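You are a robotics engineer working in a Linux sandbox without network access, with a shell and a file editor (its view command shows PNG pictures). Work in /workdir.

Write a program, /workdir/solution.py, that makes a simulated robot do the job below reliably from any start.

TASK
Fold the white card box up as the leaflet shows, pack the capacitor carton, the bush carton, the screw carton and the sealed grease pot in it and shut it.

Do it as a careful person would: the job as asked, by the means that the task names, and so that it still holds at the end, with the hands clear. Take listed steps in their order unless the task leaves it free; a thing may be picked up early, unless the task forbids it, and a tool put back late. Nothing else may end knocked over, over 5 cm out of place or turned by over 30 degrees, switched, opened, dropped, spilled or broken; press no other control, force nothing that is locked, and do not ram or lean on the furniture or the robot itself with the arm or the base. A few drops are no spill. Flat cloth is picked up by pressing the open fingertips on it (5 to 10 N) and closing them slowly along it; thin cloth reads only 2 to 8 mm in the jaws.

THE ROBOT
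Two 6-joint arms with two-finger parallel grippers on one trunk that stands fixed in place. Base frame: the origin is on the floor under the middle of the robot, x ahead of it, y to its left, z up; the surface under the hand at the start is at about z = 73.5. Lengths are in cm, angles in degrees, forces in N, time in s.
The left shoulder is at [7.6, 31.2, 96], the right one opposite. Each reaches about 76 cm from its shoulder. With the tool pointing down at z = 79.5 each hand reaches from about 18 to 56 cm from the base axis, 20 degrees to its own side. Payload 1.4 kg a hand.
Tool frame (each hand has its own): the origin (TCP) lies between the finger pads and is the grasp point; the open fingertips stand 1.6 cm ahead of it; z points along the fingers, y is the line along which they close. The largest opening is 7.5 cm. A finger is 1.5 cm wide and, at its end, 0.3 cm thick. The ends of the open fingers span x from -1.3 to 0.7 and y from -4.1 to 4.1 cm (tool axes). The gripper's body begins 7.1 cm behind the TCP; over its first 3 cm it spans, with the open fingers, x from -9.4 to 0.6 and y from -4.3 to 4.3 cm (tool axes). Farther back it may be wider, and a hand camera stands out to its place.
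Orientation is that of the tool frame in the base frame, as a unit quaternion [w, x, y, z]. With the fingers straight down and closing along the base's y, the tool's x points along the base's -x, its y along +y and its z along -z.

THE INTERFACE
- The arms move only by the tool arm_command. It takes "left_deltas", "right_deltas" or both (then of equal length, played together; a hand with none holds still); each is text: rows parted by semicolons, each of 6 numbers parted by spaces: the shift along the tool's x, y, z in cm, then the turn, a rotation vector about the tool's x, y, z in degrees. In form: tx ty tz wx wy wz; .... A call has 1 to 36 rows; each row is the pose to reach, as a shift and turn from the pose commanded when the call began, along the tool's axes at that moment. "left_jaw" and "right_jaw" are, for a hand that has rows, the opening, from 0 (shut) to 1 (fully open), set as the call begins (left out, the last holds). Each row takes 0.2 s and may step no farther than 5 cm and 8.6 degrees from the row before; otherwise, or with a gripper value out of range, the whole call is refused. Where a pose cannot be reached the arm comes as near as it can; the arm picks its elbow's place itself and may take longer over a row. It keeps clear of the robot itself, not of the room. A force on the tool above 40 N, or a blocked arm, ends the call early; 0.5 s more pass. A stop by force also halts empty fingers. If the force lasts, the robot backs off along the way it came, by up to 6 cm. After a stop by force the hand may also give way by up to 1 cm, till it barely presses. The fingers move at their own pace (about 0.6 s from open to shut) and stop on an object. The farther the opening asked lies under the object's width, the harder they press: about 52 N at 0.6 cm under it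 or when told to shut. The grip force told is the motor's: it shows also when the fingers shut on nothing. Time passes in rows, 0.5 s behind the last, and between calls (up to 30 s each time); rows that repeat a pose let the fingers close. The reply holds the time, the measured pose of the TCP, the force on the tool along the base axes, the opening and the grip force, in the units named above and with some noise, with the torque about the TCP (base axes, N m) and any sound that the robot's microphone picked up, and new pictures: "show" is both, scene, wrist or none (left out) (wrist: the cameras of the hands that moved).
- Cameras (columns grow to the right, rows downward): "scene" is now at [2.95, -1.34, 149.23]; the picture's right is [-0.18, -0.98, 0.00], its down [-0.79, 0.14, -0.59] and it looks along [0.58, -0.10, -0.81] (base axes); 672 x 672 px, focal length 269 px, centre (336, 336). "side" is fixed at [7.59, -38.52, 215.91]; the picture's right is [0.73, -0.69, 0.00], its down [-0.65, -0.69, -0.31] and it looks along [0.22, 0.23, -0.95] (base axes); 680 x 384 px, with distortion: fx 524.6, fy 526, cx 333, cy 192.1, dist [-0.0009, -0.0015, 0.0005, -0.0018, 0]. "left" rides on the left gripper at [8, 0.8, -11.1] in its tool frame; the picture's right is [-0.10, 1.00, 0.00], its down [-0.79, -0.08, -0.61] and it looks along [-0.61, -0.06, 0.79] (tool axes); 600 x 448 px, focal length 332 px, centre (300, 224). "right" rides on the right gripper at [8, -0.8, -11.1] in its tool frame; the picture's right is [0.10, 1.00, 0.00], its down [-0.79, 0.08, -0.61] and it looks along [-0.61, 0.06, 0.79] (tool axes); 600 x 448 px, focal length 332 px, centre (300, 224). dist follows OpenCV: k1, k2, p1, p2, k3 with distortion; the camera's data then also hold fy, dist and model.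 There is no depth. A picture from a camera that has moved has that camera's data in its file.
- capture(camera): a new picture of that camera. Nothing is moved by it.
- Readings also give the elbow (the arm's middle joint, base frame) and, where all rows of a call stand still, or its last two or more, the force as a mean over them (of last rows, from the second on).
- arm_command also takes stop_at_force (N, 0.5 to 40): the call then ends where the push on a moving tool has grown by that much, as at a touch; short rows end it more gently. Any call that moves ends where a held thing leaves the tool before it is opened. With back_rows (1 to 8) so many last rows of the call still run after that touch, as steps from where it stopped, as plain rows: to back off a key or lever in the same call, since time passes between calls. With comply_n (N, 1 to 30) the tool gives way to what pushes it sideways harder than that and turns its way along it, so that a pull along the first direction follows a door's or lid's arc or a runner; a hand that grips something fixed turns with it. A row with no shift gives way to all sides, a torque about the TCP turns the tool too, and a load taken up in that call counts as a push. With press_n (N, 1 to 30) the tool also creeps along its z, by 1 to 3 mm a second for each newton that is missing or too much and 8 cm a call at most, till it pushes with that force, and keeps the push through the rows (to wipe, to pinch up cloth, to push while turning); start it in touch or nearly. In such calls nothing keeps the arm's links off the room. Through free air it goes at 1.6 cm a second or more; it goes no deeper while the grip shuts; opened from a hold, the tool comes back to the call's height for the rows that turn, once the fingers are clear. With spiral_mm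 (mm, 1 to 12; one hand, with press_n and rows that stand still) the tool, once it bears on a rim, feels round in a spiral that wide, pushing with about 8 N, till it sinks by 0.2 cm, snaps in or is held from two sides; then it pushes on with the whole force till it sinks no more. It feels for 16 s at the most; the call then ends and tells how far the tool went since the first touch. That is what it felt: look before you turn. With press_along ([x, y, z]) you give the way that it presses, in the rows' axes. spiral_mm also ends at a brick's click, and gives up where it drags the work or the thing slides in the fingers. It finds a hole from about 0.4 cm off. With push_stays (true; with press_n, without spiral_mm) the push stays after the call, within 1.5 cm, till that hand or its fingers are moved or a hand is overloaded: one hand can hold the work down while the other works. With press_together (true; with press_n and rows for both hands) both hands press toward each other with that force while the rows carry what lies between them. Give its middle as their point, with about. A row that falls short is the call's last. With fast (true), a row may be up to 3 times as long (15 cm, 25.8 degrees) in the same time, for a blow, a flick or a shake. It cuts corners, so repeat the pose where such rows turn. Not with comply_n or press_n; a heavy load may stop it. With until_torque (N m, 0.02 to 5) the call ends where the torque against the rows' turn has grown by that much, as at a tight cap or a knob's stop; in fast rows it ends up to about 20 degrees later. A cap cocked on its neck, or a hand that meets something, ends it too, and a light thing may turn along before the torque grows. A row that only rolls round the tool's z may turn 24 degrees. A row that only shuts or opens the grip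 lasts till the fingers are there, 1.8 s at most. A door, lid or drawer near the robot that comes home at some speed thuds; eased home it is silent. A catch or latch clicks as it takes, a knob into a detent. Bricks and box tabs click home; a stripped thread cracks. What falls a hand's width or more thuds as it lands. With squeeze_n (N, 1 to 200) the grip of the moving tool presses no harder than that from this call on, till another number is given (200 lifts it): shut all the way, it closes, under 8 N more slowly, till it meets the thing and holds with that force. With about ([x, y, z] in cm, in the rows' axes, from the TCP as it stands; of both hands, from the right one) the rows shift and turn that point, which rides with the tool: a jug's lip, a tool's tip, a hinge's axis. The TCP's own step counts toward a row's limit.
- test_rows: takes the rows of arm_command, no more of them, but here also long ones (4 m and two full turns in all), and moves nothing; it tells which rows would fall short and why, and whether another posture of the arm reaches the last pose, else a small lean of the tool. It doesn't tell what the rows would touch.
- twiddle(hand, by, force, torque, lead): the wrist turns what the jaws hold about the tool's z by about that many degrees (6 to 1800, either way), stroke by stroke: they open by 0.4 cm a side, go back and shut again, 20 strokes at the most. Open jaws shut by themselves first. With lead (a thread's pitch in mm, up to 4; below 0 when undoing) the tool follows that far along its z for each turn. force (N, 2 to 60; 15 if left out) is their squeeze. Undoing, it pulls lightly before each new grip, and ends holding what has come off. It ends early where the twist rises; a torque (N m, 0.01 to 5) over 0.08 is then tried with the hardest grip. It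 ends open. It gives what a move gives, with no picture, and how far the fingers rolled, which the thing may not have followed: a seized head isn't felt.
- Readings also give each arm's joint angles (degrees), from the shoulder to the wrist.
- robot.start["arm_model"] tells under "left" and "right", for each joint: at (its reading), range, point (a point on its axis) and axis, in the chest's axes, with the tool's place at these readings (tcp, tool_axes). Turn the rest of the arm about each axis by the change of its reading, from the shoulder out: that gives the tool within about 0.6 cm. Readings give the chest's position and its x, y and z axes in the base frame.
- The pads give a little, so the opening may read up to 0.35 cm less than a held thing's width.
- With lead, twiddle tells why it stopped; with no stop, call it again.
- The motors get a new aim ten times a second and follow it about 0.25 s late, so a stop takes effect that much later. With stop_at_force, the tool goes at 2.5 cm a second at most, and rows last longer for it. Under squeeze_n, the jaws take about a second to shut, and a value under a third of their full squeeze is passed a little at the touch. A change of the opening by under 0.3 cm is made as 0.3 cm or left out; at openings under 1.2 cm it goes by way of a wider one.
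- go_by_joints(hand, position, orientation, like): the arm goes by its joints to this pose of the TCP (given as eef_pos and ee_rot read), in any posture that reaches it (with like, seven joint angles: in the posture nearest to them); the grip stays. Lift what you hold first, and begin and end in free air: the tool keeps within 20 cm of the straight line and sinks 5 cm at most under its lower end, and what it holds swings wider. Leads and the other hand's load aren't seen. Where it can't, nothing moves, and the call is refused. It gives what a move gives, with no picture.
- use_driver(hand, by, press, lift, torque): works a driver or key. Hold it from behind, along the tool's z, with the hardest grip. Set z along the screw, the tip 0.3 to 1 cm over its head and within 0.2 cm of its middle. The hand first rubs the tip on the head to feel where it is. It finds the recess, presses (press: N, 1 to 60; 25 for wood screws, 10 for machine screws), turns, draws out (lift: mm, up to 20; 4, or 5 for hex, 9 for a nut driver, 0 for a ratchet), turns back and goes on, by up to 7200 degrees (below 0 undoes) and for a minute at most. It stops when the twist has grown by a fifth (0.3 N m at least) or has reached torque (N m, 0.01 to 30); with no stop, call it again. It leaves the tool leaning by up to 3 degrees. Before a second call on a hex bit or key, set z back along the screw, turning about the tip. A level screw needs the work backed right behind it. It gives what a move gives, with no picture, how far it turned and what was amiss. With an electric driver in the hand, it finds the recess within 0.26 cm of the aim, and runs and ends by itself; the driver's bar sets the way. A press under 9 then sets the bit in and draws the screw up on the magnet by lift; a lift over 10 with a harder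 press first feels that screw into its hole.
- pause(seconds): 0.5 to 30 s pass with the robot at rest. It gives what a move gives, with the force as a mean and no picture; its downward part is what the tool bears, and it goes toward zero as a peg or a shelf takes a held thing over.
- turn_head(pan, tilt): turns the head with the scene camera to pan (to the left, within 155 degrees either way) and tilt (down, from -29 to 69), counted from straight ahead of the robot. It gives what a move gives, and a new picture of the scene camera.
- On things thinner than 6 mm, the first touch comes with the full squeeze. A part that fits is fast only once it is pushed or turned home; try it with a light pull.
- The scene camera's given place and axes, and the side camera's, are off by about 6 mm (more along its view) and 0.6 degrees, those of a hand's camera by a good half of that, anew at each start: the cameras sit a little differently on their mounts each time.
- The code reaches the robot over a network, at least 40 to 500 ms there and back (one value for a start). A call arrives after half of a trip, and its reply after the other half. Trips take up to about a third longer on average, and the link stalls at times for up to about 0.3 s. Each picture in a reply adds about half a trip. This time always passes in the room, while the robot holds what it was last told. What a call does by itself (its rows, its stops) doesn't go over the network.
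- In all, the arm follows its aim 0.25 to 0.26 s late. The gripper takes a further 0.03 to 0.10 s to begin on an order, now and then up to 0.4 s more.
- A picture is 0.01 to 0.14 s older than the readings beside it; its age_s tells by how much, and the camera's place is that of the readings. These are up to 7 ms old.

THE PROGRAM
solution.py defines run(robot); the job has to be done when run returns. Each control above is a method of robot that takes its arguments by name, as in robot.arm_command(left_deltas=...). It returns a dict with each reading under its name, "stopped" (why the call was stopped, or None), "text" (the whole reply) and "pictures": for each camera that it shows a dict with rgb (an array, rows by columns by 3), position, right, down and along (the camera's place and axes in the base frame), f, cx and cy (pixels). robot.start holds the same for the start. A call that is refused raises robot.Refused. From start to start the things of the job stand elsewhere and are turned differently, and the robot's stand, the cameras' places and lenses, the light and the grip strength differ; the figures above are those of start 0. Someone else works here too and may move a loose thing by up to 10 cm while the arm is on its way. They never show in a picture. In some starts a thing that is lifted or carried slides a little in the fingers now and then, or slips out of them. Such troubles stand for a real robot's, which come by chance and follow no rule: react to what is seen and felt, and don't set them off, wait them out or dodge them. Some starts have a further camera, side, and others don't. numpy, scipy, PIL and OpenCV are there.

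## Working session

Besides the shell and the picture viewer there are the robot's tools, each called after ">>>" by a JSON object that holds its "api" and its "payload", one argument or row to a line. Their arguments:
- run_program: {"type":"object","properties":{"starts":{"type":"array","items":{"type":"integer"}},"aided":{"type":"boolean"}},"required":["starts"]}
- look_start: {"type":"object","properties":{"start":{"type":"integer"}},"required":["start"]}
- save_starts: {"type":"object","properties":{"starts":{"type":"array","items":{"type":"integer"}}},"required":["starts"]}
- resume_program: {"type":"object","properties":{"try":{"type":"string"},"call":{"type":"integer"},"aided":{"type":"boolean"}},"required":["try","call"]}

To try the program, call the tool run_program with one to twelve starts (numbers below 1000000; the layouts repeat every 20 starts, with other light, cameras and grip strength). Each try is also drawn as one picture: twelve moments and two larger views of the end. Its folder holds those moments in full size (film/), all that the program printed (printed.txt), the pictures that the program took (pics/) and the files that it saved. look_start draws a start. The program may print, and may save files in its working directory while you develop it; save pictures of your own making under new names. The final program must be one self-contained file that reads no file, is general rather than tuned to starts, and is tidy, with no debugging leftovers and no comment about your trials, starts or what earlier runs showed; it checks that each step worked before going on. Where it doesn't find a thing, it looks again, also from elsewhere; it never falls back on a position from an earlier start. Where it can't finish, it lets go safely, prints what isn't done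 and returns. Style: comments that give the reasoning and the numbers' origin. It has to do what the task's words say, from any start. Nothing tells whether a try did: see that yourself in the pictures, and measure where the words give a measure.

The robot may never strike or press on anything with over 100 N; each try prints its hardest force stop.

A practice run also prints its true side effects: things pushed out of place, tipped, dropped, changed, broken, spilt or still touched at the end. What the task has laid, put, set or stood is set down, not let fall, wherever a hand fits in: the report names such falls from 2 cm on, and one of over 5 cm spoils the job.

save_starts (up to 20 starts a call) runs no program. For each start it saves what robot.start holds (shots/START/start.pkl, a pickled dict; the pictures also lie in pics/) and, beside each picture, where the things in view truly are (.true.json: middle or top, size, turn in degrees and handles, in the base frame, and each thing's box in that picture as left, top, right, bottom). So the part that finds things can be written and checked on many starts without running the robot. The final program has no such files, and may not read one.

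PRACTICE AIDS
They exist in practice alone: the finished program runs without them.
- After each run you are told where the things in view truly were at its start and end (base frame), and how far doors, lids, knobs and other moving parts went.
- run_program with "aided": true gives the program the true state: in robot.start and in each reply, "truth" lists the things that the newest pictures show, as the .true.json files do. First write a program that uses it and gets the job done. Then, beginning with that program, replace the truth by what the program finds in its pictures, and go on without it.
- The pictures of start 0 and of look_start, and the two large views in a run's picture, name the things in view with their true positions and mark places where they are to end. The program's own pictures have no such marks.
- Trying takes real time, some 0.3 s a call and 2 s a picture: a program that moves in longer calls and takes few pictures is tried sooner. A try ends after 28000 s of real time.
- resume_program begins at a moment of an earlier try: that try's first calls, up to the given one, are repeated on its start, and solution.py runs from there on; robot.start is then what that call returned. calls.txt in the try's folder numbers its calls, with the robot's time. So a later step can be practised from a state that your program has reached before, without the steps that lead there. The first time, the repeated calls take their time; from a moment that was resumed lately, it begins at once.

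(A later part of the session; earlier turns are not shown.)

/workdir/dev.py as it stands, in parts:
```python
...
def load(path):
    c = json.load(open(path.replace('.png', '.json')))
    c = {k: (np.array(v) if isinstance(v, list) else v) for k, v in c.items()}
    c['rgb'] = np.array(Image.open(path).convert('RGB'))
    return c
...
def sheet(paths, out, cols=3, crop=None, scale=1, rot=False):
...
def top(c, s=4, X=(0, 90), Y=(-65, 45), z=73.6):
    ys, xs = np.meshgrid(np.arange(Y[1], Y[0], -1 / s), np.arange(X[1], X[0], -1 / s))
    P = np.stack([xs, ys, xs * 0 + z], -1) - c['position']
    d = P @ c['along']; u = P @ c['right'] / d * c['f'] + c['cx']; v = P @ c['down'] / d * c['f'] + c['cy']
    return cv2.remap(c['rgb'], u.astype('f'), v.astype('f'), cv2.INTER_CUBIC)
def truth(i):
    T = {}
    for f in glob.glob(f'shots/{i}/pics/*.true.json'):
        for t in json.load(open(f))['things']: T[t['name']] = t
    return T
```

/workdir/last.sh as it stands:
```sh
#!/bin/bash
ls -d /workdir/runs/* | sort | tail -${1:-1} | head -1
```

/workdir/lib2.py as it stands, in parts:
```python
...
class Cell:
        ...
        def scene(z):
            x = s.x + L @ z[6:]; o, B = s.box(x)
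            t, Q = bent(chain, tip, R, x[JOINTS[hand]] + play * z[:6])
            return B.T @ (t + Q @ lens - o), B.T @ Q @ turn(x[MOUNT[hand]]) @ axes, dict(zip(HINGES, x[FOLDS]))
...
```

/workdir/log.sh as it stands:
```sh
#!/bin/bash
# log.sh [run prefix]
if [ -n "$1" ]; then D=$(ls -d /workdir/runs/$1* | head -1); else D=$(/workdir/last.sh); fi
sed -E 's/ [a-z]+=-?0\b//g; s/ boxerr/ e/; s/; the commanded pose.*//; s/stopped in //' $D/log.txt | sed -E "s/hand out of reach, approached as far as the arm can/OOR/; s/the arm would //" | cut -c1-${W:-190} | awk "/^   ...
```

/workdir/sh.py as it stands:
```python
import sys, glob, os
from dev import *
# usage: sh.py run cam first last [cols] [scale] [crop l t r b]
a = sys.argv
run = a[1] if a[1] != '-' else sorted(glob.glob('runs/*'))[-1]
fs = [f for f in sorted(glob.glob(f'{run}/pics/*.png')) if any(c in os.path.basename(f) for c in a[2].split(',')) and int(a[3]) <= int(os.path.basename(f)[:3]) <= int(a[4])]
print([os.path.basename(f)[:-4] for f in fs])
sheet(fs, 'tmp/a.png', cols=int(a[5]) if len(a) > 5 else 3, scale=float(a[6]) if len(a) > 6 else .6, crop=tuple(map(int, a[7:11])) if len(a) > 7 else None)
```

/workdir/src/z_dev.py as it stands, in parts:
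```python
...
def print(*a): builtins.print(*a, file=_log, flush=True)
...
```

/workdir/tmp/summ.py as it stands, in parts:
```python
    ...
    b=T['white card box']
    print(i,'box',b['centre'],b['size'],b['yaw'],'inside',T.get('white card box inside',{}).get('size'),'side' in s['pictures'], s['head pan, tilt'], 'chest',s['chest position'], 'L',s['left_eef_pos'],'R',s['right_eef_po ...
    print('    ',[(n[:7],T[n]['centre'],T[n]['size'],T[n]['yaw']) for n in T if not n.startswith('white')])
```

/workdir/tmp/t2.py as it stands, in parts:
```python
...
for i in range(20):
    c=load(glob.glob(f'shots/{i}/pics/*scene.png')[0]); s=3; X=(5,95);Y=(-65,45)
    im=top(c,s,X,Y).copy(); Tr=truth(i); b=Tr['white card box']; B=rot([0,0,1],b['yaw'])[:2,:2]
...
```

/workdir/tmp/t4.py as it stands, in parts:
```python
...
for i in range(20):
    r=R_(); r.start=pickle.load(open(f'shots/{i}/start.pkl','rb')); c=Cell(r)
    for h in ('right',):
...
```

>>> {"api": "resume_program", "payload": {
  "try": "072_start8",
  "call": 452,
  "aided": true
}}

```text
start 8: the program ran to its end; ended at 873 s after 74 calls; force stops 0; side effects: none; picture: runs/078_start8/film.png
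truly, at the start (base frame, cm): white card box middle [40.6, -18.4, 73.6], turned -178.0 degrees; capacitor carton middle [55.3, 15.7, 75.8], turned -123.0 degrees; white card box inside top [40.6, -18.6, 73.8], turned -178.0 degrees; bush carton middle [46.4, 13.2, 75.7], turned -123.0 degrees; screw carton middle [46.1, 21.8, 75.6], turned -123.0 degrees; sealed grease pot middle [38.1, 18.7, 75.7], turned -123.0 degrees; white card box right front ear middle [28.4, -7.6, 73.6], turned to -0.0 degrees (shut 90.0, open 0.0); white card box right side middle [28.8, -18.9, 73.6], turned to -0.0 degrees (shut 90.0, open 0.0); white card box front wall middle [40.2, -7.1, 73.6], turned to -0.0 degrees (shut 90.0, open 0.0); white card box wall top middle [40.1, -4.1, 73.6], turned to -0.0 degrees (shut 90.0, open 0.0); white card box inner wall middle [40.0, -1.2, 73.6], turned to -0.0 degrees (shut 90.0, open 0.0); white card box right back ear middle [29.2, -30.1, 73.6], turned to 0.0 degrees (shut 90.0, open 0.0); white card box back wall middle [41.0, -29.8, 73.6], turned to -0.0 degrees (shut 90.0, open 0.0); white card box left front ear middle [52.0, -6.8, 73.6], turned to -0.0 degrees (shut 90.0, open 0.0); white card box left side middle [52.4, -18.0, 73.6], turned to 0.0 degrees (shut 90.0, open 0.0); white card box right lid wing middle [30.6, -41.3, 73.6], turned to 0.0 degrees (shut 90.0, open 0.0)
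truly, at the end (base frame, cm): white card box middle [42.8, -20.4, 73.7], turned -177.0 degrees; capacitor carton middle [55.3, 15.7, 75.8], turned -123.0 degrees; white card box inside top [42.8, -20.6, 73.8], turned -177.0 degrees; bush carton middle [46.4, 13.2, 75.7], turned -123.0 degrees; sealed grease pot middle [38.1, 18.7, 75.7], turned -123.0 degrees; white card box wall top middle [42.3, -12.1, 79.0], turned to 77.8 degrees (shut 90.0, open 0.0); white card box inner wall middle [42.3, -12.4, 76.5], turned to 101.2 degrees (shut 90.0, open 0.0); white card box front wall middle [42.3, -11.7, 76.3], turned to 89.6 degrees (shut 90.0, open 0.0); white card box lid flap middle [42.4, -12.9, 76.1], turned to 85.3 degrees (shut 90.0, open 0.0); white card box lid middle [42.8, -21.1, 78.6], turned to 94.5 degrees (shut 90.0, open 0.0); white card box back wall middle [43.3, -29.1, 76.3], turned to 87.8 degrees (shut 90.0, open 0.0); white card box right lid wing middle [34.1, -21.3, 76.5], turned to 88.9 degrees (shut 90.0, open 0.0); white card box right side middle [33.6, -20.9, 76.3], turned to 89.7 degrees (shut 90.0, open 0.0); white card box right back ear middle [37.1, -29.1, 76.3], turned to 89.8 degrees (shut 90.0, open 0.0); white card box left lid wing middle [51.5, -20.3, 76.5], turned to 91.0 degrees (shut 90.0, open 0.0); white card box left side middle [51.9, -19.8, 76.3], turned to 89.7 degrees (shut 90.0, open 0.0)
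truly, parts that move: white card box right front ear turns from 90 (shut) to 0 (open) degrees: -0 at the start, -0 to 89.6 on the way, 89.6 at the end; white card box right side turns from 90 (shut) to 0 (open) degrees: -0 at the start, -0 to 89.7 on the way, 89.7 at the end; white card box front wall turns from 90 (shut) to 0 (open) degrees: -0 at the start, -0 to 90 on the way, 89.6 at the end; white card box wall top turns from 90 (shut) to 0 (open) degrees: -0 at the start, -0 to 79.8 on the way, 77.8 at the end; white card box inner wall turns from 90 (shut) to 0 (open) degrees: -0 at the start, -0 to 101.2 on the way, 101.2 at the end; white card box right back ear turns from 90 (shut) to 0 (open) degrees: 0 at the start, 0 to 91.4 on the way, 89.8 at the end; white card box back wall turns from 90 (shut) to 0 (open) degrees: -0 at the start, -0 to 90.5 on the way, 87.8 at the end; white card box left front ear turns from 90 (shut) to 0 (open) degrees: -0 at the start, -0 to -0 on the way, -0 at the end
```

```bash
cd /workdir; W=260 ./log.sh | tail -n +6 | head -50 | sed -E 's/nw 89 fw 92//'; python3 sh.py runs/078_start8 left 533 600 5 0.5
```

```text
True [front 90/90 top 83/80 inner 180/180 back 24/-0 flap 63/62 near 88/89 nf 90/? nb 89/88 nw 89/89 far 89/89 ff 90/? fb 91/90 fw 92/92] e 0.1 0.4 0.8 m159 0.8965391913805038
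472 behind R [ 1.49 28.34  5.99] [ 4. -5.  2.] L [ 1.6  -8.45  2.48] [-2.  4. -0.] box [-0.11 -0.4  -0.78] back -0 lid -0 flap 62  nb 88 fb 90 top 80
474 66 R [ 1.27 18.43 17.67] [-4.  5.  0.] L [ 1.6  -8.45  2.47] [-1.  1.  1.] box [-0.11 -0.4  -0.78] back -0 lid 6 flap 62  nb 88 fb 90 top 80
476 87 R [ 1.17 13.67 13.88] [-3.  5. -0.] L [ 1.6  -8.45  2.47] [-1.  0. -0.] box [-0.11 -0.4  -0.78] back 78 lid 9 flap 62  nb 88 fb 90 top 79
478 guide R [ 1.18 13.66 13.88] [-1.  2. -0.] L [ 1.67 -8.81  4.75] [ 1. -1.  0.] box [-0.01 -0.2  -0.78] back 74 lid 7 flap 62  nb 89 fb 90 top 78
   ! 479 row 10 (left hand): the held thing left the tool
481 123 R [1.22 7.78 9.44] [-0.  3.  3.] L [ 1.62 -8.98  4.63] [-0. -1.  0.] box [ 0.39 -0.2   1.22] back 90 lid 27 flap 62  nb 90 fb 90 top 78
483 60 R [1.38 6.17 6.21] [-2.  3. -1.] L [ 1.53 -8.89  4.72] [ 1. -1.  0.] box [0.29 0.2  0.22] back 90 lid 57 flap 62  nb 90 fb 90 top 78
   ! 484 row 3 (left hand): the held thing left the tool
True [front 90/90 top 83/78 inner 180/179 back 91/90 lid 51/52 flap 61/62 near 89/89 nf 90/90 nb 89/90 nw 89/89 far 90/89 ff 90/? fb 91/90 fw 92/92] e 0.4 0.1 1.1 m102 2.0281426949781327 {'floor': (0, 0), 'front': (14, 15), 'top': (1, 2), 'inner': (0, 1), 'bac
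487 seen R [2.28 6.92 6.34] [-0.  2.  0.] L [  8.6  -12.15  11.02] [ 1. -3. -2.] box [-0.44 -0.1  -1.06] back 90 lid 52 flap 62  nb 90 fb 90 top 78
489 above R [2.3  6.87 6.41] [ 0.  1. -1.] L [ 1.66 -5.98 17.91] [0. 0. 3.] box [-0.44  0.1  -1.06] back 90 lid 51 flap 62  nb 90 fb 90 top 78
491 down R [2.3  6.87 6.41] [0. 0. 1.] L [ 1.55 -6.08 10.25] [-3.  4.  2.] box [-0.44 -0.7  -0.06] back 90 lid 68 flap 72  nb 90 fb 90 top 78
494 tuck 68 86 5.2 [-1.  1. -0.] [ 1.5  -5.59  9.78] R [2.3  6.87 6.37] [-0.  2.  0.] L [ 1.65 -5.74  9.7 ] [-4.  8.  1.] box [-0.45 -0.87 -0.06] back 90 lid 70 flap 71  nb 90 fb 90 top 78
497 tuck 68 96 5.2 [-1.  1. -1.] [ 1.5  -5.1   9.58] R [2.3  6.87 6.33] [ 0.  2. -0.] L [ 1.52 -5.21  9.77] [ 5. -9. -0.] box [-0.37 -0.81 -1.06] back 89 lid 70 flap 80  nb 90 fb 90 top 78
500 tuck 69 104 5.2 [-1.  2. -1.] [ 1.5  -4.73  9.2 ] R [2.3  6.87 6.27] [1. 1. 1.] L [ 1.55 -4.91  9.22] [-2.  1.  1.] box [-0.42 -0.74 -1.06] back 87 lid 75 flap 84  nb 89 fb 90 top 78
503 tuck 70 106 5.2 [-1.  3. -1.] [ 1.5  -4.71  8.94] R [2.3  6.87 6.25] [1. 1. 0.] L [ 1.51 -4.75  8.93] [-2.  3. -0.] box [-0.33 -0.71 -1.06] back 86 lid 76 flap 87  nb 89 fb 89 top 78
506 tuck 72 106 5.0 [-1.  2. -1.] [ 1.5  -4.9   8.55] R [2.3  6.87 6.25] [0. 1. 0.] L [ 1.43 -4.85  8.54] [-3.  5. -0.] box [-0.33 -0.7  -1.06] back 86 lid 78 flap 91  nb 89 fb 89 top 78
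509 tuck 75 104 4.6 [-1.  1. -1.] [ 1.5  -5.35  8.06] R [2.3  6.87 6.24] [ 0.  2. -0.] L [ 1.54 -5.1   8.1 ] [-3.  4.  1.] box [-0.33 -0.7  -1.06] back 86 lid 80 flap 92  nb 89 fb 89 top 78
512 tuck 78 100 4.0 [-1.  1. -2.] [ 1.5  -5.93  7.61] R [2.3  6.87 6.24] [ 0.  1. -1.] L [ 1.52 -5.81  7.76] [-2.  4.  1.] box [-0.53 -0.71 -1.06] back 87 lid 82 flap 92  nb 89 fb 89 top 78
514 open R [2.3  6.87 6.24] [ 1. -0.  0.] L [ 1.54 -7.54  7.53] [ 3. -4. -0.] box [-0.53 -0.71 -1.06] back 87 lid 82 flap 92  nb 89 fb 89 top 78
516 90 R [2.31 6.86 6.24] [-0.  1.  0.] L [ 1.5  -7.79  5.02] [-0. -0.  3.] box [-0.53 -0.71 -1.06] back 88 lid 92 flap 88  nb 90 fb 90 top 78
520 pressed R [2.31 6.85 6.24] [-0.  0. -1.] L [ 1.82 -8.02  4.15] [ 3. -4.  6.] box [-0.73 -0.51 -1.06] back 88 lid 95 flap 85  nb 90 fb 90 top 78
522 left off R [2.31 6.85 6.24] [0. 0. 1.] L [ 1.69 -7.96 10.6 ] [ 1.  0. -2.] box [-0.73 -0.51 -1.06] back 88 lid 94 flap 85  nb 90 fb 90 top 78
524 right off R [ 2.4  14.8  14.13] [ 2. -3. -0.] L [ 1.68 -7.96 10.6 ] [-0.  0. -1.] box [-0.73 -0.51 -1.06] back 88 lid 94 flap 85 nw 89 fw 91 nb 90 fb 90 top 78
526 later R [ 2.4  14.85 14.17] [-0.  0. -1.] L [ 1.67 -7.9  10.73] [-1.  0. -1.] box [-0.73 -0.51 -1.06] back 88 lid 94 flap 85 nw 89 fw 91 nb 90 fb 90 top 78
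['535_left', '538_left', '540_left', '543_left', '544_left', '546_left', '548_left', '551_left', '554_left', '557_left', '560_left', '563_left', '566_left', '569_left', '571_left', '573_left', '578_left', '580_left', '582_left', '584_left']
```

View /workdir/tmp/a.png

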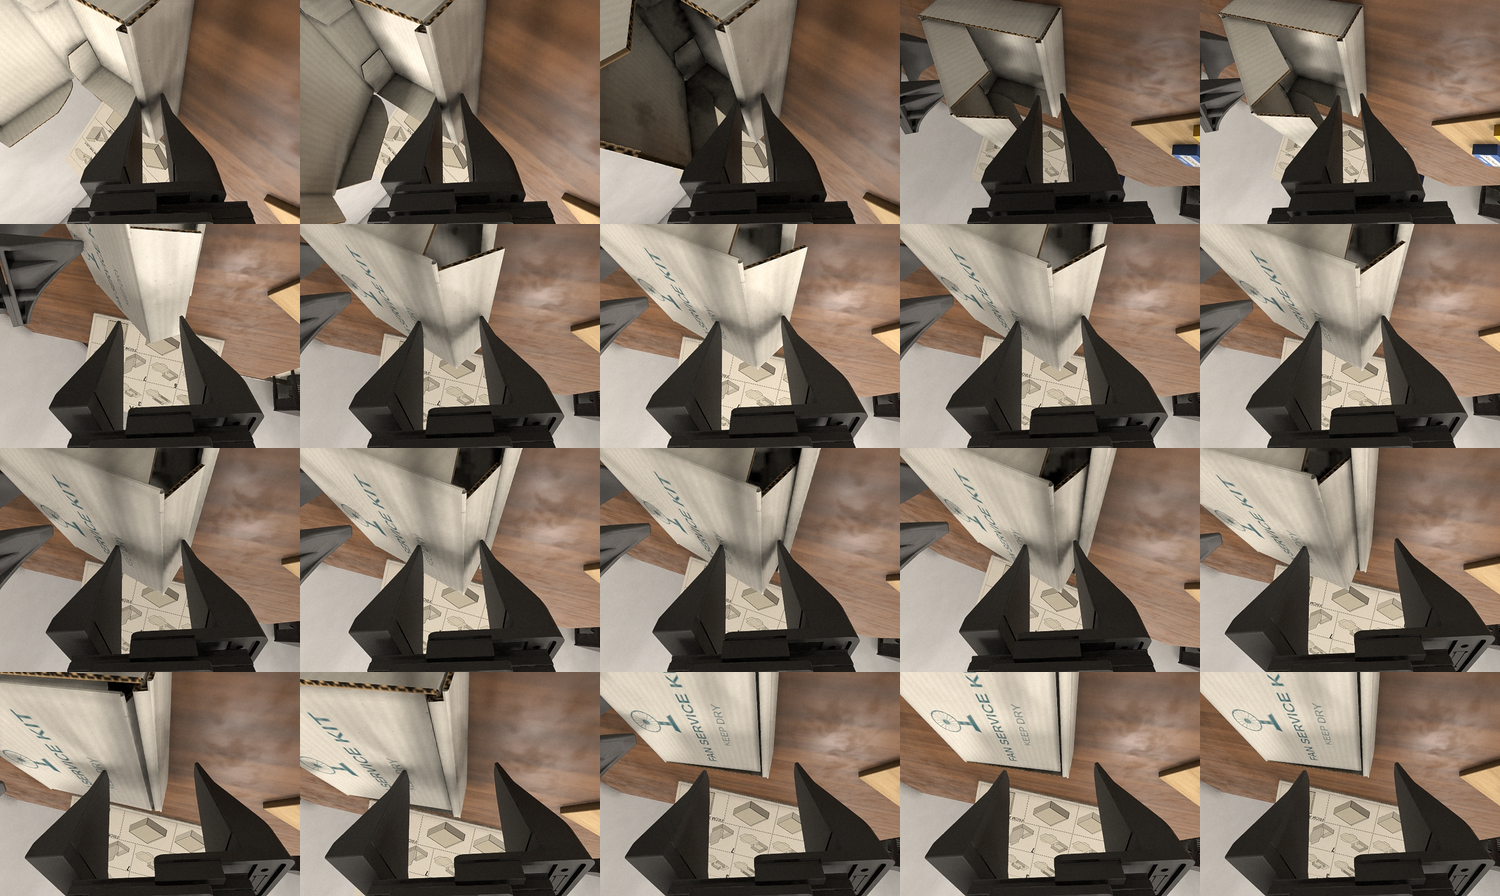

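```bash
cd /workdir; cat dev.py; cat src/g_pinch.py
```

```text
import json, glob, numpy as np, cv2
from PIL import Image
def load(path):
    c = json.load(open(path.replace('.png', '.json')))
    c = {k: (np.array(v) if isinstance(v, list) else v) for k, v in c.items()}
    c['rgb'] = np.array(Image.open(path).convert('RGB'))
    return c
def ray(c, u, v):
    return c['along'] + c['right'] * (u - c['cx']) / c['f'] + c['down'] * (v - c['cy']) / c['f']
def onz(c, u, v, z):
    d = ray(c, u, v); return c['position'] + d * (z - c['position'][2]) / d[2]
def sheet(paths, out, cols=3, crop=None, scale=1, rot=False):
    ims = [Image.open(p).convert('RGB') if isinstance(p, str) else Image.fromarray(p) for p in paths]
    if crop: ims = [i.crop(crop) for i in ims]
    if rot: ims = [i.rotate(180) for i in ims]
    if scale != 1: ims = [i.resize((int(i.width * scale), int(i.height * scale)), Image.LANCZOS) for i in ims]
    w = max(i.width for i in ims); h = max(i.height for i in ims)
    W = Image.new('RGB', (w * cols, h * ((len(ims) + cols - 1) // cols)))
    for k, i in enumerate(ims): W.paste(i, ((k % cols) * w, (k // cols) * h))
    W.save(out)
def top(c, s=4, X=(0, 90), Y=(-65, 45), z=73.6):
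    ys, xs = np.meshgrid(np.arange(Y[1], Y[0], -1 / s), np.arange(X[1], X[0], -1 / s))
    P = np.stack([xs, ys, xs * 0 + z], -1) - c['position']
    d = P @ c['along']; u = P @ c['right'] / d * c['f'] + c['cx']; v = P @ c['down'] / d * c['f'] + c['cy']
    return cv2.remap(c['rgb'], u.astype('f'), v.astype('f'), cv2.INTER_CUBIC)
def truth(i):
    T = {}
    for f in glob.glob(f'shots/{i}/pics/*.true.json'):
        for t in json.load(open(f))['things']: T[t['name']] = t
    return T
LEAN, PRESS = 36, 22
def spring_back(peak):
    return max(0, .6 * (peak - 15))
class Pinch:
    def __init__(s, cell, hand, name):
        s.cell, s.hand, s.name = cell, hand, name
        s.crease, s.out, s.length = CREASES[name]
        s.axis = np.cross(s.out, Z)
        s.inside, s.sink = 2, 0
        options = []
        for side in (1, -1):
            for slant in range(-20, 31, 5):
                s.R = frame(-Z - side * np.tan(np.radians(slant)) * s.axis, side * s.axis)
                room = min(cell.margin(hand, s.pose(lean, gap, PRESS)) for lean, gap in ((0, OPEN), (LEAN, 6), (LEAN, 2)))
                options.append((min(room, 20) - .3 * abs(slant - 10), side, slant, s.R))
        best = max(options, key=lambda o: o[0]); s.R = best[3]
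    def pose(s, lean, gap, press=0, height=0):
        at = s.crease - s.out * (s.inside + .3) + Z * (height - s.sink * press / PRESS); Q = rot(s.axis, lean)
        return Pose(at + Q @ s.out * (gap / 2 + .3), Q @ s.R, -press * (Z + .25 * s.out), at)
    def tilt(s, pose):
        y = pose.R[:, 1]
        return np.degrees(np.arcsin(y[2] * np.sign(y @ s.out)))
    def move(s, *poses, **options):
        return s.cell.move(s.hand, *poses, **options)
    def share(s):
        """0 with all of the load on the inner finger, 1 with all on the outer one"""
        c, h = s.cell, s.hand
        torque = c.box()[1].T @ V(*c.last[h + '_wrist_torque']) @ s.axis
        return .5 + 100 * torque / max(c.force(h)[2], 8) / c.gap(h)
    def press(s, lean, gap):
        s.sink = 0
        s.move(*[s.pose(lean, gap, 0, 1.5)] * 2, gap=gap)
        s.move(s.pose(lean, gap, 5), s.pose(lean, gap, PRESS), step=.6)
        for _ in range(4):
            error = 27 - s.cell.force(s.hand)[2]
            if abs(error) < 3:
                break
            s.sink += np.clip(error * .03, -.4, .4)
            s.move(s.pose(lean, gap, PRESS))
        s.say('down a=%.1f sink %.2f' % (s.inside, s.sink))
    def release(s, lean, peak):
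        gaps = np.linspace(s.cell.gap(s.hand), OPEN, 4)
        way = [s.pose(lean, g, 8) for g in gaps] + [s.pose(lean, OPEN, 0, 3.5), s.pose(0, OPEN, 0, 7)]
        if not 25 < spring_back(peak) < 60:
            way.append(Pose(s.crease - 8 * s.out + 7 * Z, s.R))
        s.move(*way, gap=OPEN)
    def first_stroke(s, squeeze, lean=LEAN):
        c, h = s.cell, s.hand
        s.inside = 1.0; gap = min(s.inside + s.length + .7, OPEN); level = 0
        s.press(level, gap)
        for _ in range(5):
            if s.share() > .35:
                break
            level -= .9
            s.move(s.pose(level, gap, PRESS))
        s.say('level %.1f' % level)
        s.inside -= .4; gap -= .7
        s.move(*[s.pose(level, gap, PRESS)] * 4, gap=gap - 1.3, squeeze_n=squeeze); s.say('shut')
        gap = c.gap(h)
        s.move(s.pose(level + lean / 2, gap - .1, PRESS), s.pose(level + lean + 2, gap - .4, PRESS), swing=5); s.say('lean')
        s.release(lean, lean)
        return lean
    def path(s, angle, rise):
        """lean and gap with the panel at that angle and its edge so far up the outer finger"""
        if angle >= 90 + LEAN:
            return LEAN, (s.inside * sin(angle) + T / 2 * (1 + cos(angle))) / sin(angle - LEAN)
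        d = V(s.inside + s.length * cos(angle) + T / 2 * sin(angle), s.length * sin(angle) - T / 2 * (1 + cos(angle)))
        reach = np.linalg.norm(d)
        return np.degrees(np.arctan2(d[1], d[0]) - np.arcsin(min(1, rise / reach))), np.sqrt(max(reach ** 2 - rise ** 2, 0))
    def stroke(s, goal):
        c, h, L = s.cell, s.hand, s.length
        start = c.fold(s.name)
        s.inside = min(OPEN - (.8 if start < 50 else 1.1) - L * cos(start), L + .5)
        rise = min(L * sin(start) - T, L - s.inside * sin(LEAN))
        end = start
        while end < goal and s.path(end + 2, rise)[0] < LEAN + 1.5 and (end < 130 or s.inside > L - 1):
            end += 2
        lean, gap = s.path(start, rise)
        s.press(0, OPEN)
        s.move(*[s.pose(lean, gap, PRESS)] * 3, gap=gap - .5, squeeze_n=15); s.say('shut rise %.1f' % rise)
        angles = np.r_[np.linspace(start, min(end, 126), int((min(end, 126) - start) / 25) + 2), np.arange(end, 128, -8)[::-1]]
        for a, b in zip(angles, angles[1:]):
            way = [s.path(t, rise) for t in np.linspace(a, b, 4)[1:]]
            lean, gap = way[-1]
            if b > 128:
                s.sink += np.clip((27 - c.force(h)[2]) * .025, -.2, .25)
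            for _ in range(2):
                done = s.move(*[s.pose(l, g, PRESS) for l, g in way], gap=gap - (.5 if b < 110 else .3), squeeze_n=15 if b < 110 else 25)
                if done or 'left the tool' not in (c.last['stopped'] or ''):
                    break
                way = way[-1:] * 3
            if not done:
                end = b
                break
        s.release(lean, end)
        return end
    def say(s, t, v=None):
        c, h = s.cell, s.hand
        def d(p):
            y = p.R[:, 1] * np.sign(p.R[:, 1] @ s.out); q = p.tip - y * c.gap(h) / 2 - s.crease
            return '%.1f z%.1f th%.0f' % (-q @ s.out, q[2], s.tilt(p))
        f = c.force(h)
        if v: print(c.n, t, c.state())
        elif VERBOSE: print(c.n, t, '|', d(c.pose(h)), '| F %.0f %.0f sh %.1f' % (f @ s.out, f[2], s.share()), 'g', c.gap(h), round(c.last[h + '_gripper_force']))
def pinch_up(cell, hand, name, enough, goal=174):
    pinch = Pinch(cell, hand, name)
    squeeze = 20
    for stroke in range(11):
        angle = cell.fold(name)
        if angle >= enough:
            return
        cell.travel(hand, pinch.pose(0, OPEN, 0, 7), height=7, gap=OPEN)
        if stroke == 0:
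            cell.loosen(.3, 1); cell.look(hand)
        if angle < 7:
            peak = pinch.first_stroke(squeeze); squeeze = min(squeeze + 4, 28)
        else:
            peak = pinch.stroke(goal)
        expected = max(angle, spring_back(peak))
        if name == 'inner':
            expected = max(angle, expected - 6); cell.expect('top', 2, 2); cell.expect('front', 0, 1)
        cell.measure(hand, name, expected)
    raise Trouble('the %s panel does not stay up' % name)
```

```bash
cd /workdir; python3 - <<'E'
from dev import *
ims=[]
for i in range(20):
    c=load(glob.glob(f'shots/{i}/pics/*scene.png')[0])
    t=top(c,2,X=(5,95),Y=(-85,55)).copy()
    for x in (20,40,60,80): cv2.line(t,(0,(95-x)*2),(8,(95-x)*2),(255,0,0))
    for y in (-60,-40,-20,0,20,40): cv2.line(t,((55-y)*2,172),((55-y)*2,180),(255,0,0) if y else (0,255,0))
    cv2.putText(t,str(i),(12,18),0,.6,(0,255,255),2); ims.append(t)
sheet(ims,'tmp/a.png',cols=5)
import pickle
for i in range(20):
    T=truth(i); s=pickle.load(open(f'shots/{i}/start.pkl','rb'))
    print(i, s['head pan, tilt'], [ (n[:3],*np.round(T[n]['centre'][:2]).astype(int).tolist()) for n in T if 'white' not in n], [round(T[n]['yaw']) for n in T if 'cap' in n])
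E
```

```text
0 [-10.1, 53.8] [('cap', 59, 27), ('bus', 58, 18), ('scr', 50, 20), ('sea', 50, 12)] [-54]
1 [-4.6, 64.9] [('cap', 47, 18), ('bus', 38, 16), ('scr', 38, 24), ('sea', 30, 22), ('spa', 39, 19)] [-127]
2 [6.0, 59.8] [('cap', 50, 14), ('bus', 43, 20), ('scr', 51, 25), ('sea', 44, 30)] [177]
3 [2.0, 62.1] [('cap', 47, 20), ('bus', 39, 16), ('scr', 37, 24), ('sea', 30, 19), ('spa', 39, 20)] [-112]
4 [7.0, 68.2] [('cap', 29, 12), ('bus', 25, 20), ('scr', 33, 22), ('sea', 29, 29), ('spa', 29, 20)] [157]
5 [6.3, 65.5] [('cap', 59, 31), ('bus', 65, 24), ('scr', 58, 20), ('sea', 64, 14)] [-7]
6 [-10.9, 62.0] [('cap', 60, 12), ('bus', 52, 8), ('scr', 49, 16), ('sea', 42, 11)] [-109]
7 [-0.9, 60.7] [('cap', 35, 14), ('bus', 41, 21), ('scr', 46, 14), ('sea', 51, 22), ('spa', 43, 18)] [93]
8 [-3.2, 61.5] [('cap', 55, 16), ('bus', 46, 13), ('scr', 46, 22), ('sea', 38, 19)] [-123]
9 [0.8, 55.2] [('cap', 39, 25), ('bus', 47, 21), ('scr', 42, 15), ('sea', 50, 12)] [16]
10 [-1.5, 58.6] [('cap', 41, 9), ('bus', 38, 18), ('scr', 46, 19), ('sea', 42, 27)] [152]
11 [1.1, 60.9] [('cap', 42, 23), ('bus', 51, 26), ('scr', 52, 18), ('sea', 60, 21), ('spa', 50, 22)] [62]
12 [4.9, 65.1] [('cap', 34, 30), ('bus', 39, 22), ('scr', 31, 20), ('sea', 36, 13), ('spa', 35, 22)] [-16]
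13 [12.9, 64.8] [('cap', 44, 39), ('bus', 45, 30), ('scr', 36, 31), ('sea', 39, 22), ('spa', 41, 31)] [-40]
14 [7.1, 64.5] [('cap', 38, 19), ('bus', 42, 27), ('scr', 48, 22), ('sea', 52, 30), ('spa', 44, 24)] [103]
15 [7.0, 48.3] [('cap', 38, 20), ('bus', 44, 27), ('scr', 49, 20), ('sea', 54, 28), ('spa', 45, 24)] [91]
16 [12.2, 49.4] [('cap', 42, 23), ('bus', 47, 31), ('scr', 53, 24), ('sea', 57, 32), ('spa', 49, 27)] [98]
17 [8.3, 62.3] [('cap', 36, 35), ('bus', 44, 31), ('scr', 39, 24), ('sea', 46, 21), ('spa', 41, 29)] [11]
18 [-9.1, 57.9] [('cap', 56, 23), ('bus', 63, 17), ('scr', 56, 12), ('sea', 63, 7), ('spa', 60, 16)] [1]
19 [6.3, 68.8] [('cap', 60, 16), ('bus', 53, 10), ('scr', 49, 18), ('sea', 43, 12)] [-100]
```

View /workdir/tmp/a.png

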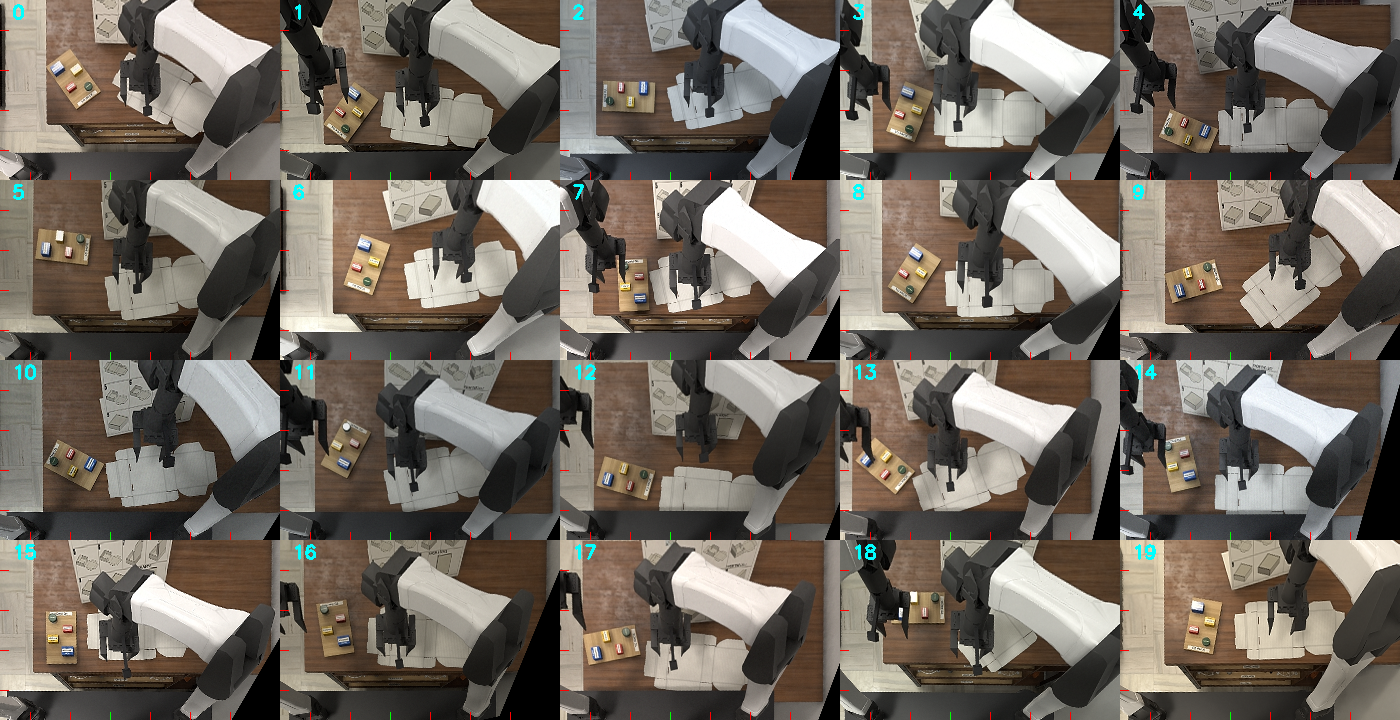

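```bash
cd /workdir; cat src/h_ears.py src/i_front.py exp/p4.py exp/cal.py exp/w1.py
```

```text
def pin(cell, hand, pose, force=22):
    """Holds the card down on the table with the shut fingers."""
    cell.travel(hand, Pose(pose.tip + 2.5 * Z, pose.R), gap=0)
    press(cell, hand, pose, force)
    print(cell.n, 'pin', hand, cell.force(hand), cell.pose(hand).tip)
def unpin(cell, hand, pose):
    cell.move(hand, Pose(pose.tip, pose.R, -Z * 4), Pose(pose.tip + Z * 2, pose.R), step=.8)
def fold_ear(cell, hand, wall, end):
    name = wall + ' ' + end
    out, along = CREASES[wall][1], (-Y if end == 'front' else Y)
    gap, slant, first = (4, .36, -24) if end == 'front' else (6, 0, -38)
    R = frame(-Z + slant * along, -along)
    def pose(finger, angle, radius, height, hinge=9.4):
        tip = out * (hinge - radius * sin(angle) - finger * gap / 2) + along * (8.33 + radius * cos(angle) + slant * max(3.5 - height, 0)) + Z * height
        o, B = cell.box()
        return Pose(tip, B.T @ eased(hand, o + B @ tip, B @ R))
    cell.travel(hand, pose(1, first, 5.4, 7.5), height=8, gap=gap, squeeze_n=15)
    cell.loosen(.2, .5); cell.look(hand)
    if cell.fold(name) < 45:
        cell.move(hand, pose(1, first, 5.4, 1.1), *[pose(1, a, 4.6 - a / 200, 1.1) for a in np.linspace(0, 105, 10)],
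                  pose(1, 90, 4.4, 1.5), pose(1, 50, 4.6, 2), pose(1, 40, 4.8, 7.5), step=1.5)
    gap = 6; last = pose(-1, 135, 4, 2.6, 9.15)
    cell.move(hand, pose(-1, 18, 4.6, 7.5, 9.7), *[pose(-1, a, 4.2, 2.6, 9.7) for a in range(18, 110, 18)], last, gap=gap, step=2)
    cell.move(hand, *[last] * 5, gap=1.4 if end == 'front' else 1.1)
    cell.move(hand, *[last] * 4, pose(-1, 135, 4, 5.5, 9.15), pose(-1, 100, 3, 8, 9.15), gap=gap)
    cell.expect(wall, cell.fold(wall), 4); cell.expect(name, 88, 8)
def fold_ears(cell):
    pins = [(Pose(V(2, -7.2, T), frame(-Z + .5 * Y, X)), [('near', 'back'), ('far', 'back')]),
            (Pose(V(3, -18, T), frame(-Z + .9 * Y, X)), [('near', 'front'), ('far', 'front')])]
    for pose, ears in pins:
        cell.travel('right', cell.upright('right', V(0, 14, 10)), height=10)
        pin(cell, 'left', pose, 20)
        for wall, end in ears:
            fold_ear(cell, 'right', wall, end)
        cell.travel('right', cell.upright('right', V(0, 14, 10)), height=10)
        unpin(cell, 'left', pose)
    cell.travel('left', cell.upright('left', V(5, -38, 16)))
    for wall in ('near', 'far'):
        for end in ('back', 'front'):
            cell.measure('right', wall + ' ' + end, cell.fold(wall + ' ' + end))
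def square_wall(cell, wall, hand='right'):
    """A crease rests anywhere within 3.5 degrees of its set, so a wall that was last pushed upright stays 7 degrees steeper."""
    k = max(range(6), key=lambda k: min(cell.margin(hand, wall_grip(cell, hand, wall, angle=91)[k]), 15) - 3 * (k % 3 > 0))
    cell.travel(hand, wall_grip(cell, hand, wall, 4.5, 86)[k], height=9, gap=4, squeeze_n=15)
    grip = wall_grip(cell, hand, wall, angle=91)[k]
    cell.move(hand, grip, step=1.5)
    cell.move(hand, *[grip] * 4, gap=0)
    cell.move(hand, *[grip] * 4, wall_grip(cell, hand, wall, 4.5, 86)[k], gap=3.5, step=1.5)
    cell.loosen(.3, 1); cell.expect(wall, 83, 3)
def strip(front, top, inner, along=5.19):
    """The point so far down the inner wall, on its outer face, with the three folds at these angles."""
    point = V(0, -8.65, T / 2)
    for length, angle in ((5.32, front), (.67, front + top), (along, front + top + inner)):
        point = point + length * V(0, -cos(angle), sin(angle))
    return point - T / 2 * V(0, sin(angle), cos(angle))
def leaning(lead, lean, gap=0):
    """The leading finger's tip at a point, the hand leaning outward."""
    return Pose(lead + 2 * X - V(0, cos(lean), sin(lean)) * gap / 2, rot(X, lean) @ frame(-Z - .5 * X, X))
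def say(cell, t, hand='left'):
    cell.picture(hand); p = cell.pose(hand); y = p.R[:, 1] * np.sign(p.R[1, 1])
    print(cell.n, t, 'lead', (p.tip + y * cell.gap(hand) / 2)[1:], 'trail', (p.tip - y * cell.gap(hand) / 2)[1:], cell.force(hand).round(), round(cell.last['left_gripper_force']),
          ' '.join('%s %.0f' % (short(n), cell.true.get(n, -1)) for n in ('front', 'top', 'inner', 'near', 'far', 'near front', 'far front')))
    cell.keep()
def raise_front(cell):
    hand = 'left'
    def holding(front, slope, along=2.2):
        return leaning(strip(front, 3, slope - front - 3, along) + T / 2 * V(0, sin(slope), cos(slope)), 90 - slope)
    cell.travel(hand, holding(0, cell.fold('inner'), 8), gap=2.4, squeeze_n=30)
    cell.loosen(.2, .5); cell.look(hand); say(cell, 'hover')
    hook = cell.fold('inner')
    cell.move(hand, holding(0, hook, 6.5), holding(0, hook), step=1.5)
    cell.move(hand, *[holding(0, hook)] * 5, gap=0); say(cell, 'grasp')
    push = V(0, 0, 3)
    for front in (12, 24, 36, 48, 58, 66, 73, 73):
        pose = holding(front, min(hook + front, 88))
        push = cell.follow(hand, pose, push)
        if front in (24, 48, 73): say(cell, '%d %s %.0f' % (front, push.round(), cell.margin(hand, pose)))
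    cell.move(hand, holding(58, 88), *[holding(36, 85)] * 3, step=1); say(cell, 'back')
    cell.move(hand, *[holding(36, 85)] * 3, holding(36, 85, 8), gap=3); cell.settle(hand); say(cell, 'let go')
def roll_front(cell):
    hand = 'left'; push = V(0, 1, 0)
    def go(pose, gap=None, tries=3, **options):
        nonlocal push
        for _ in range(tries):
            push = cell.follow(hand, pose, push, gap, **options)
            if np.linalg.norm((cell.pose(hand).tip - pose.tip)[1:]) < .25:
                break
    cell.move(hand, leaning(V(0, -18, 11), 30, 5.3), *[leaning(V(0, -16.5, 6.8), 40, 5.3)] * 2, gap=5.3, squeeze_n=30); say(cell, 'open')
    for state, lean in (((38, 4, 54), 40), ((52, 6, 62), 40), ((64, 7, 68), 33), ((72, 7, 73), 25)):
        go(leaning(strip(*state, 3.6), lean, 5.3), tries=2)
    say(cell, '%s %s' % (state, push.round()))
    for front, top, hook, lean, clear in ((74, 8, 90, 16, .6), (75, 9, 102, 9, .4), (76, 10, 114, 4, .4), (80, 10, 126, 2, .3), (85, 12, 138, 0, .1), (88, 25, 152, 0, .1)):
        lead = strip(front, top, hook - top, min(hook / 24, 4.3))
        gap = ((lead[1] + 8.65) * sin(front) + (lead[2] - T / 2) * cos(front) + T / 2) / sin(front + lean) + clear
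        go(leaning(lead, lean, gap), gap); say(cell, '%d %d gap %.1f %s' % (front, hook, gap, push.round()))
        if cell.force(hand)[2] > 30: raise Trouble('jam')
    last = leaning(V(0, -7.85, 2), 0, .95)
    for _ in range(3):
        cell.move(hand, *[last] * 4, gap=0, squeeze_n=40); say(cell, 'shut')
        if cell.gap(hand) < 1.1:
            break
    cell.move(hand, *[last] * 4, gap=1.25); cell.settle(hand); cell.move(hand, last, last); say(cell, 'eased')
def press_home(cell, pinned):
    hold = leaning(V(0, -7.85, 1.3), 0, .95)
    for n, a in (('front', 90), ('top', 60), ('inner', 180), ('near', 88), ('far', 88), ('near front', 90), ('far front', 90)):
        cell.expect(n, a, 1)
    cell.move('left', hold, hold, step=.5)
    unpin(cell, 'right', pinned)
    R = frame(-Z - .75 * Y - .1 * X, -Y); at = V(-6, -9.2, 5.8)
    cell.move('right', Pose(pinned.tip + 8 * Z, pinned.R), Pose(V(-6, 3, 10), frame(-Z - .5 * Y - .1 * X, X - Y)), Pose(V(-6, 1, 10), R), Pose(at + 2 * Z, R))
    cell.settle('right')
    cell.move('right', Pose(at, R), step=.7)
    press(cell, 'right', Pose(at, R), 26); print(cell.pose('right').tip, cell.force('right')); say(cell, 'pressed')
    before = cell.clicks
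    for _ in range(4):
        cell.move('left', *[hold] * 4, gap=0, squeeze_n=10); say(cell, 'squeeze'); print(cell.pose('right').tip, cell.force('right'))
        cell.move('left', *[hold] * 4, gap=1.3, squeeze_n=30); say(cell, 'ease')
        if cell.clicks >= before + 2:
            break
    print('clicks', cell.clicks)
    cell.move('right', Pose(at, R, -4 * Z), Pose(at + 3 * Z, R), Pose(at + V(1, 12, 6), R))
    cell.move('left', *[hold] * 3, leaning(V(0, -7.85, 9), 0, .95), gap=4); say(cell, 'open')
def run(robot):
    c = Cell(robot); c.from_truth(); c.allow = 3; c.x[2] %= 360
    calibrate(c, 'right')
    place(c, V(42.5, -20, c.x[2]))
    c.travel('right', c.upright('right', V(0, 25, 12)))
    calibrate(c, 'left', V(3, -6, 10))
    c.travel('left', c.upright('left', V(5, -38, 16)))
    pinch_up(c, 'right', 'far', 82, 162)
    place(c, V(44, -18, 165))
    pinch_up(c, 'right', 'near', 82, 162)
    place(c, V(42, -20, 180)); c.keep()
    fold_ears(c); print(c.state())
    pinch_up(c, 'right', 'inner', 44, 98)
    square_wall(c, 'far'); square_wall(c, 'near')
    c.travel('right', c.upright('right', V(0, 4, 10))); c.loosen(.3, 1); c.look('right'); print(c.state())
    pinned = Pose(V(3.3, 2, T), frame(-Z - .42 * Y, X))
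    pin(c, 'right', pinned); c.keep()
    raise_front(c)
    roll_front(c)
    press_home(c, pinned)
    c.travel('left', c.upright('left', V(5, -38, 16))); c.keep()
def calibrate(c, h, at=V(5, 2, 10)):
    for roll in (0, 40, -40):
        c.travel(h, c.upright(h, at, roll=roll), gap=OPEN); pic = c.picture(h); ok = c.find_fingers(h, pic); c.look(h, pic=pic)
        print(c.n, 'cal', h, ok, c.shift[h], c.x[JOINTS[h]], c.state())
        if ok: break
def run(robot):
    c = Cell(robot); c.load(); c.allow = 3
    pinch_up(c, 'right', 'far wing', 80, 162)
    pinch_up(c, 'right', 'near wing', 80, 162)
    pinch_up(c, 'right', 'flap', 88, 174)
    c.travel('right', c.upright('right', V(3, 18, 14)), gap=OPEN); c.loosen(1, 3); print(c.look('right'), c.state()); c.keep()
```

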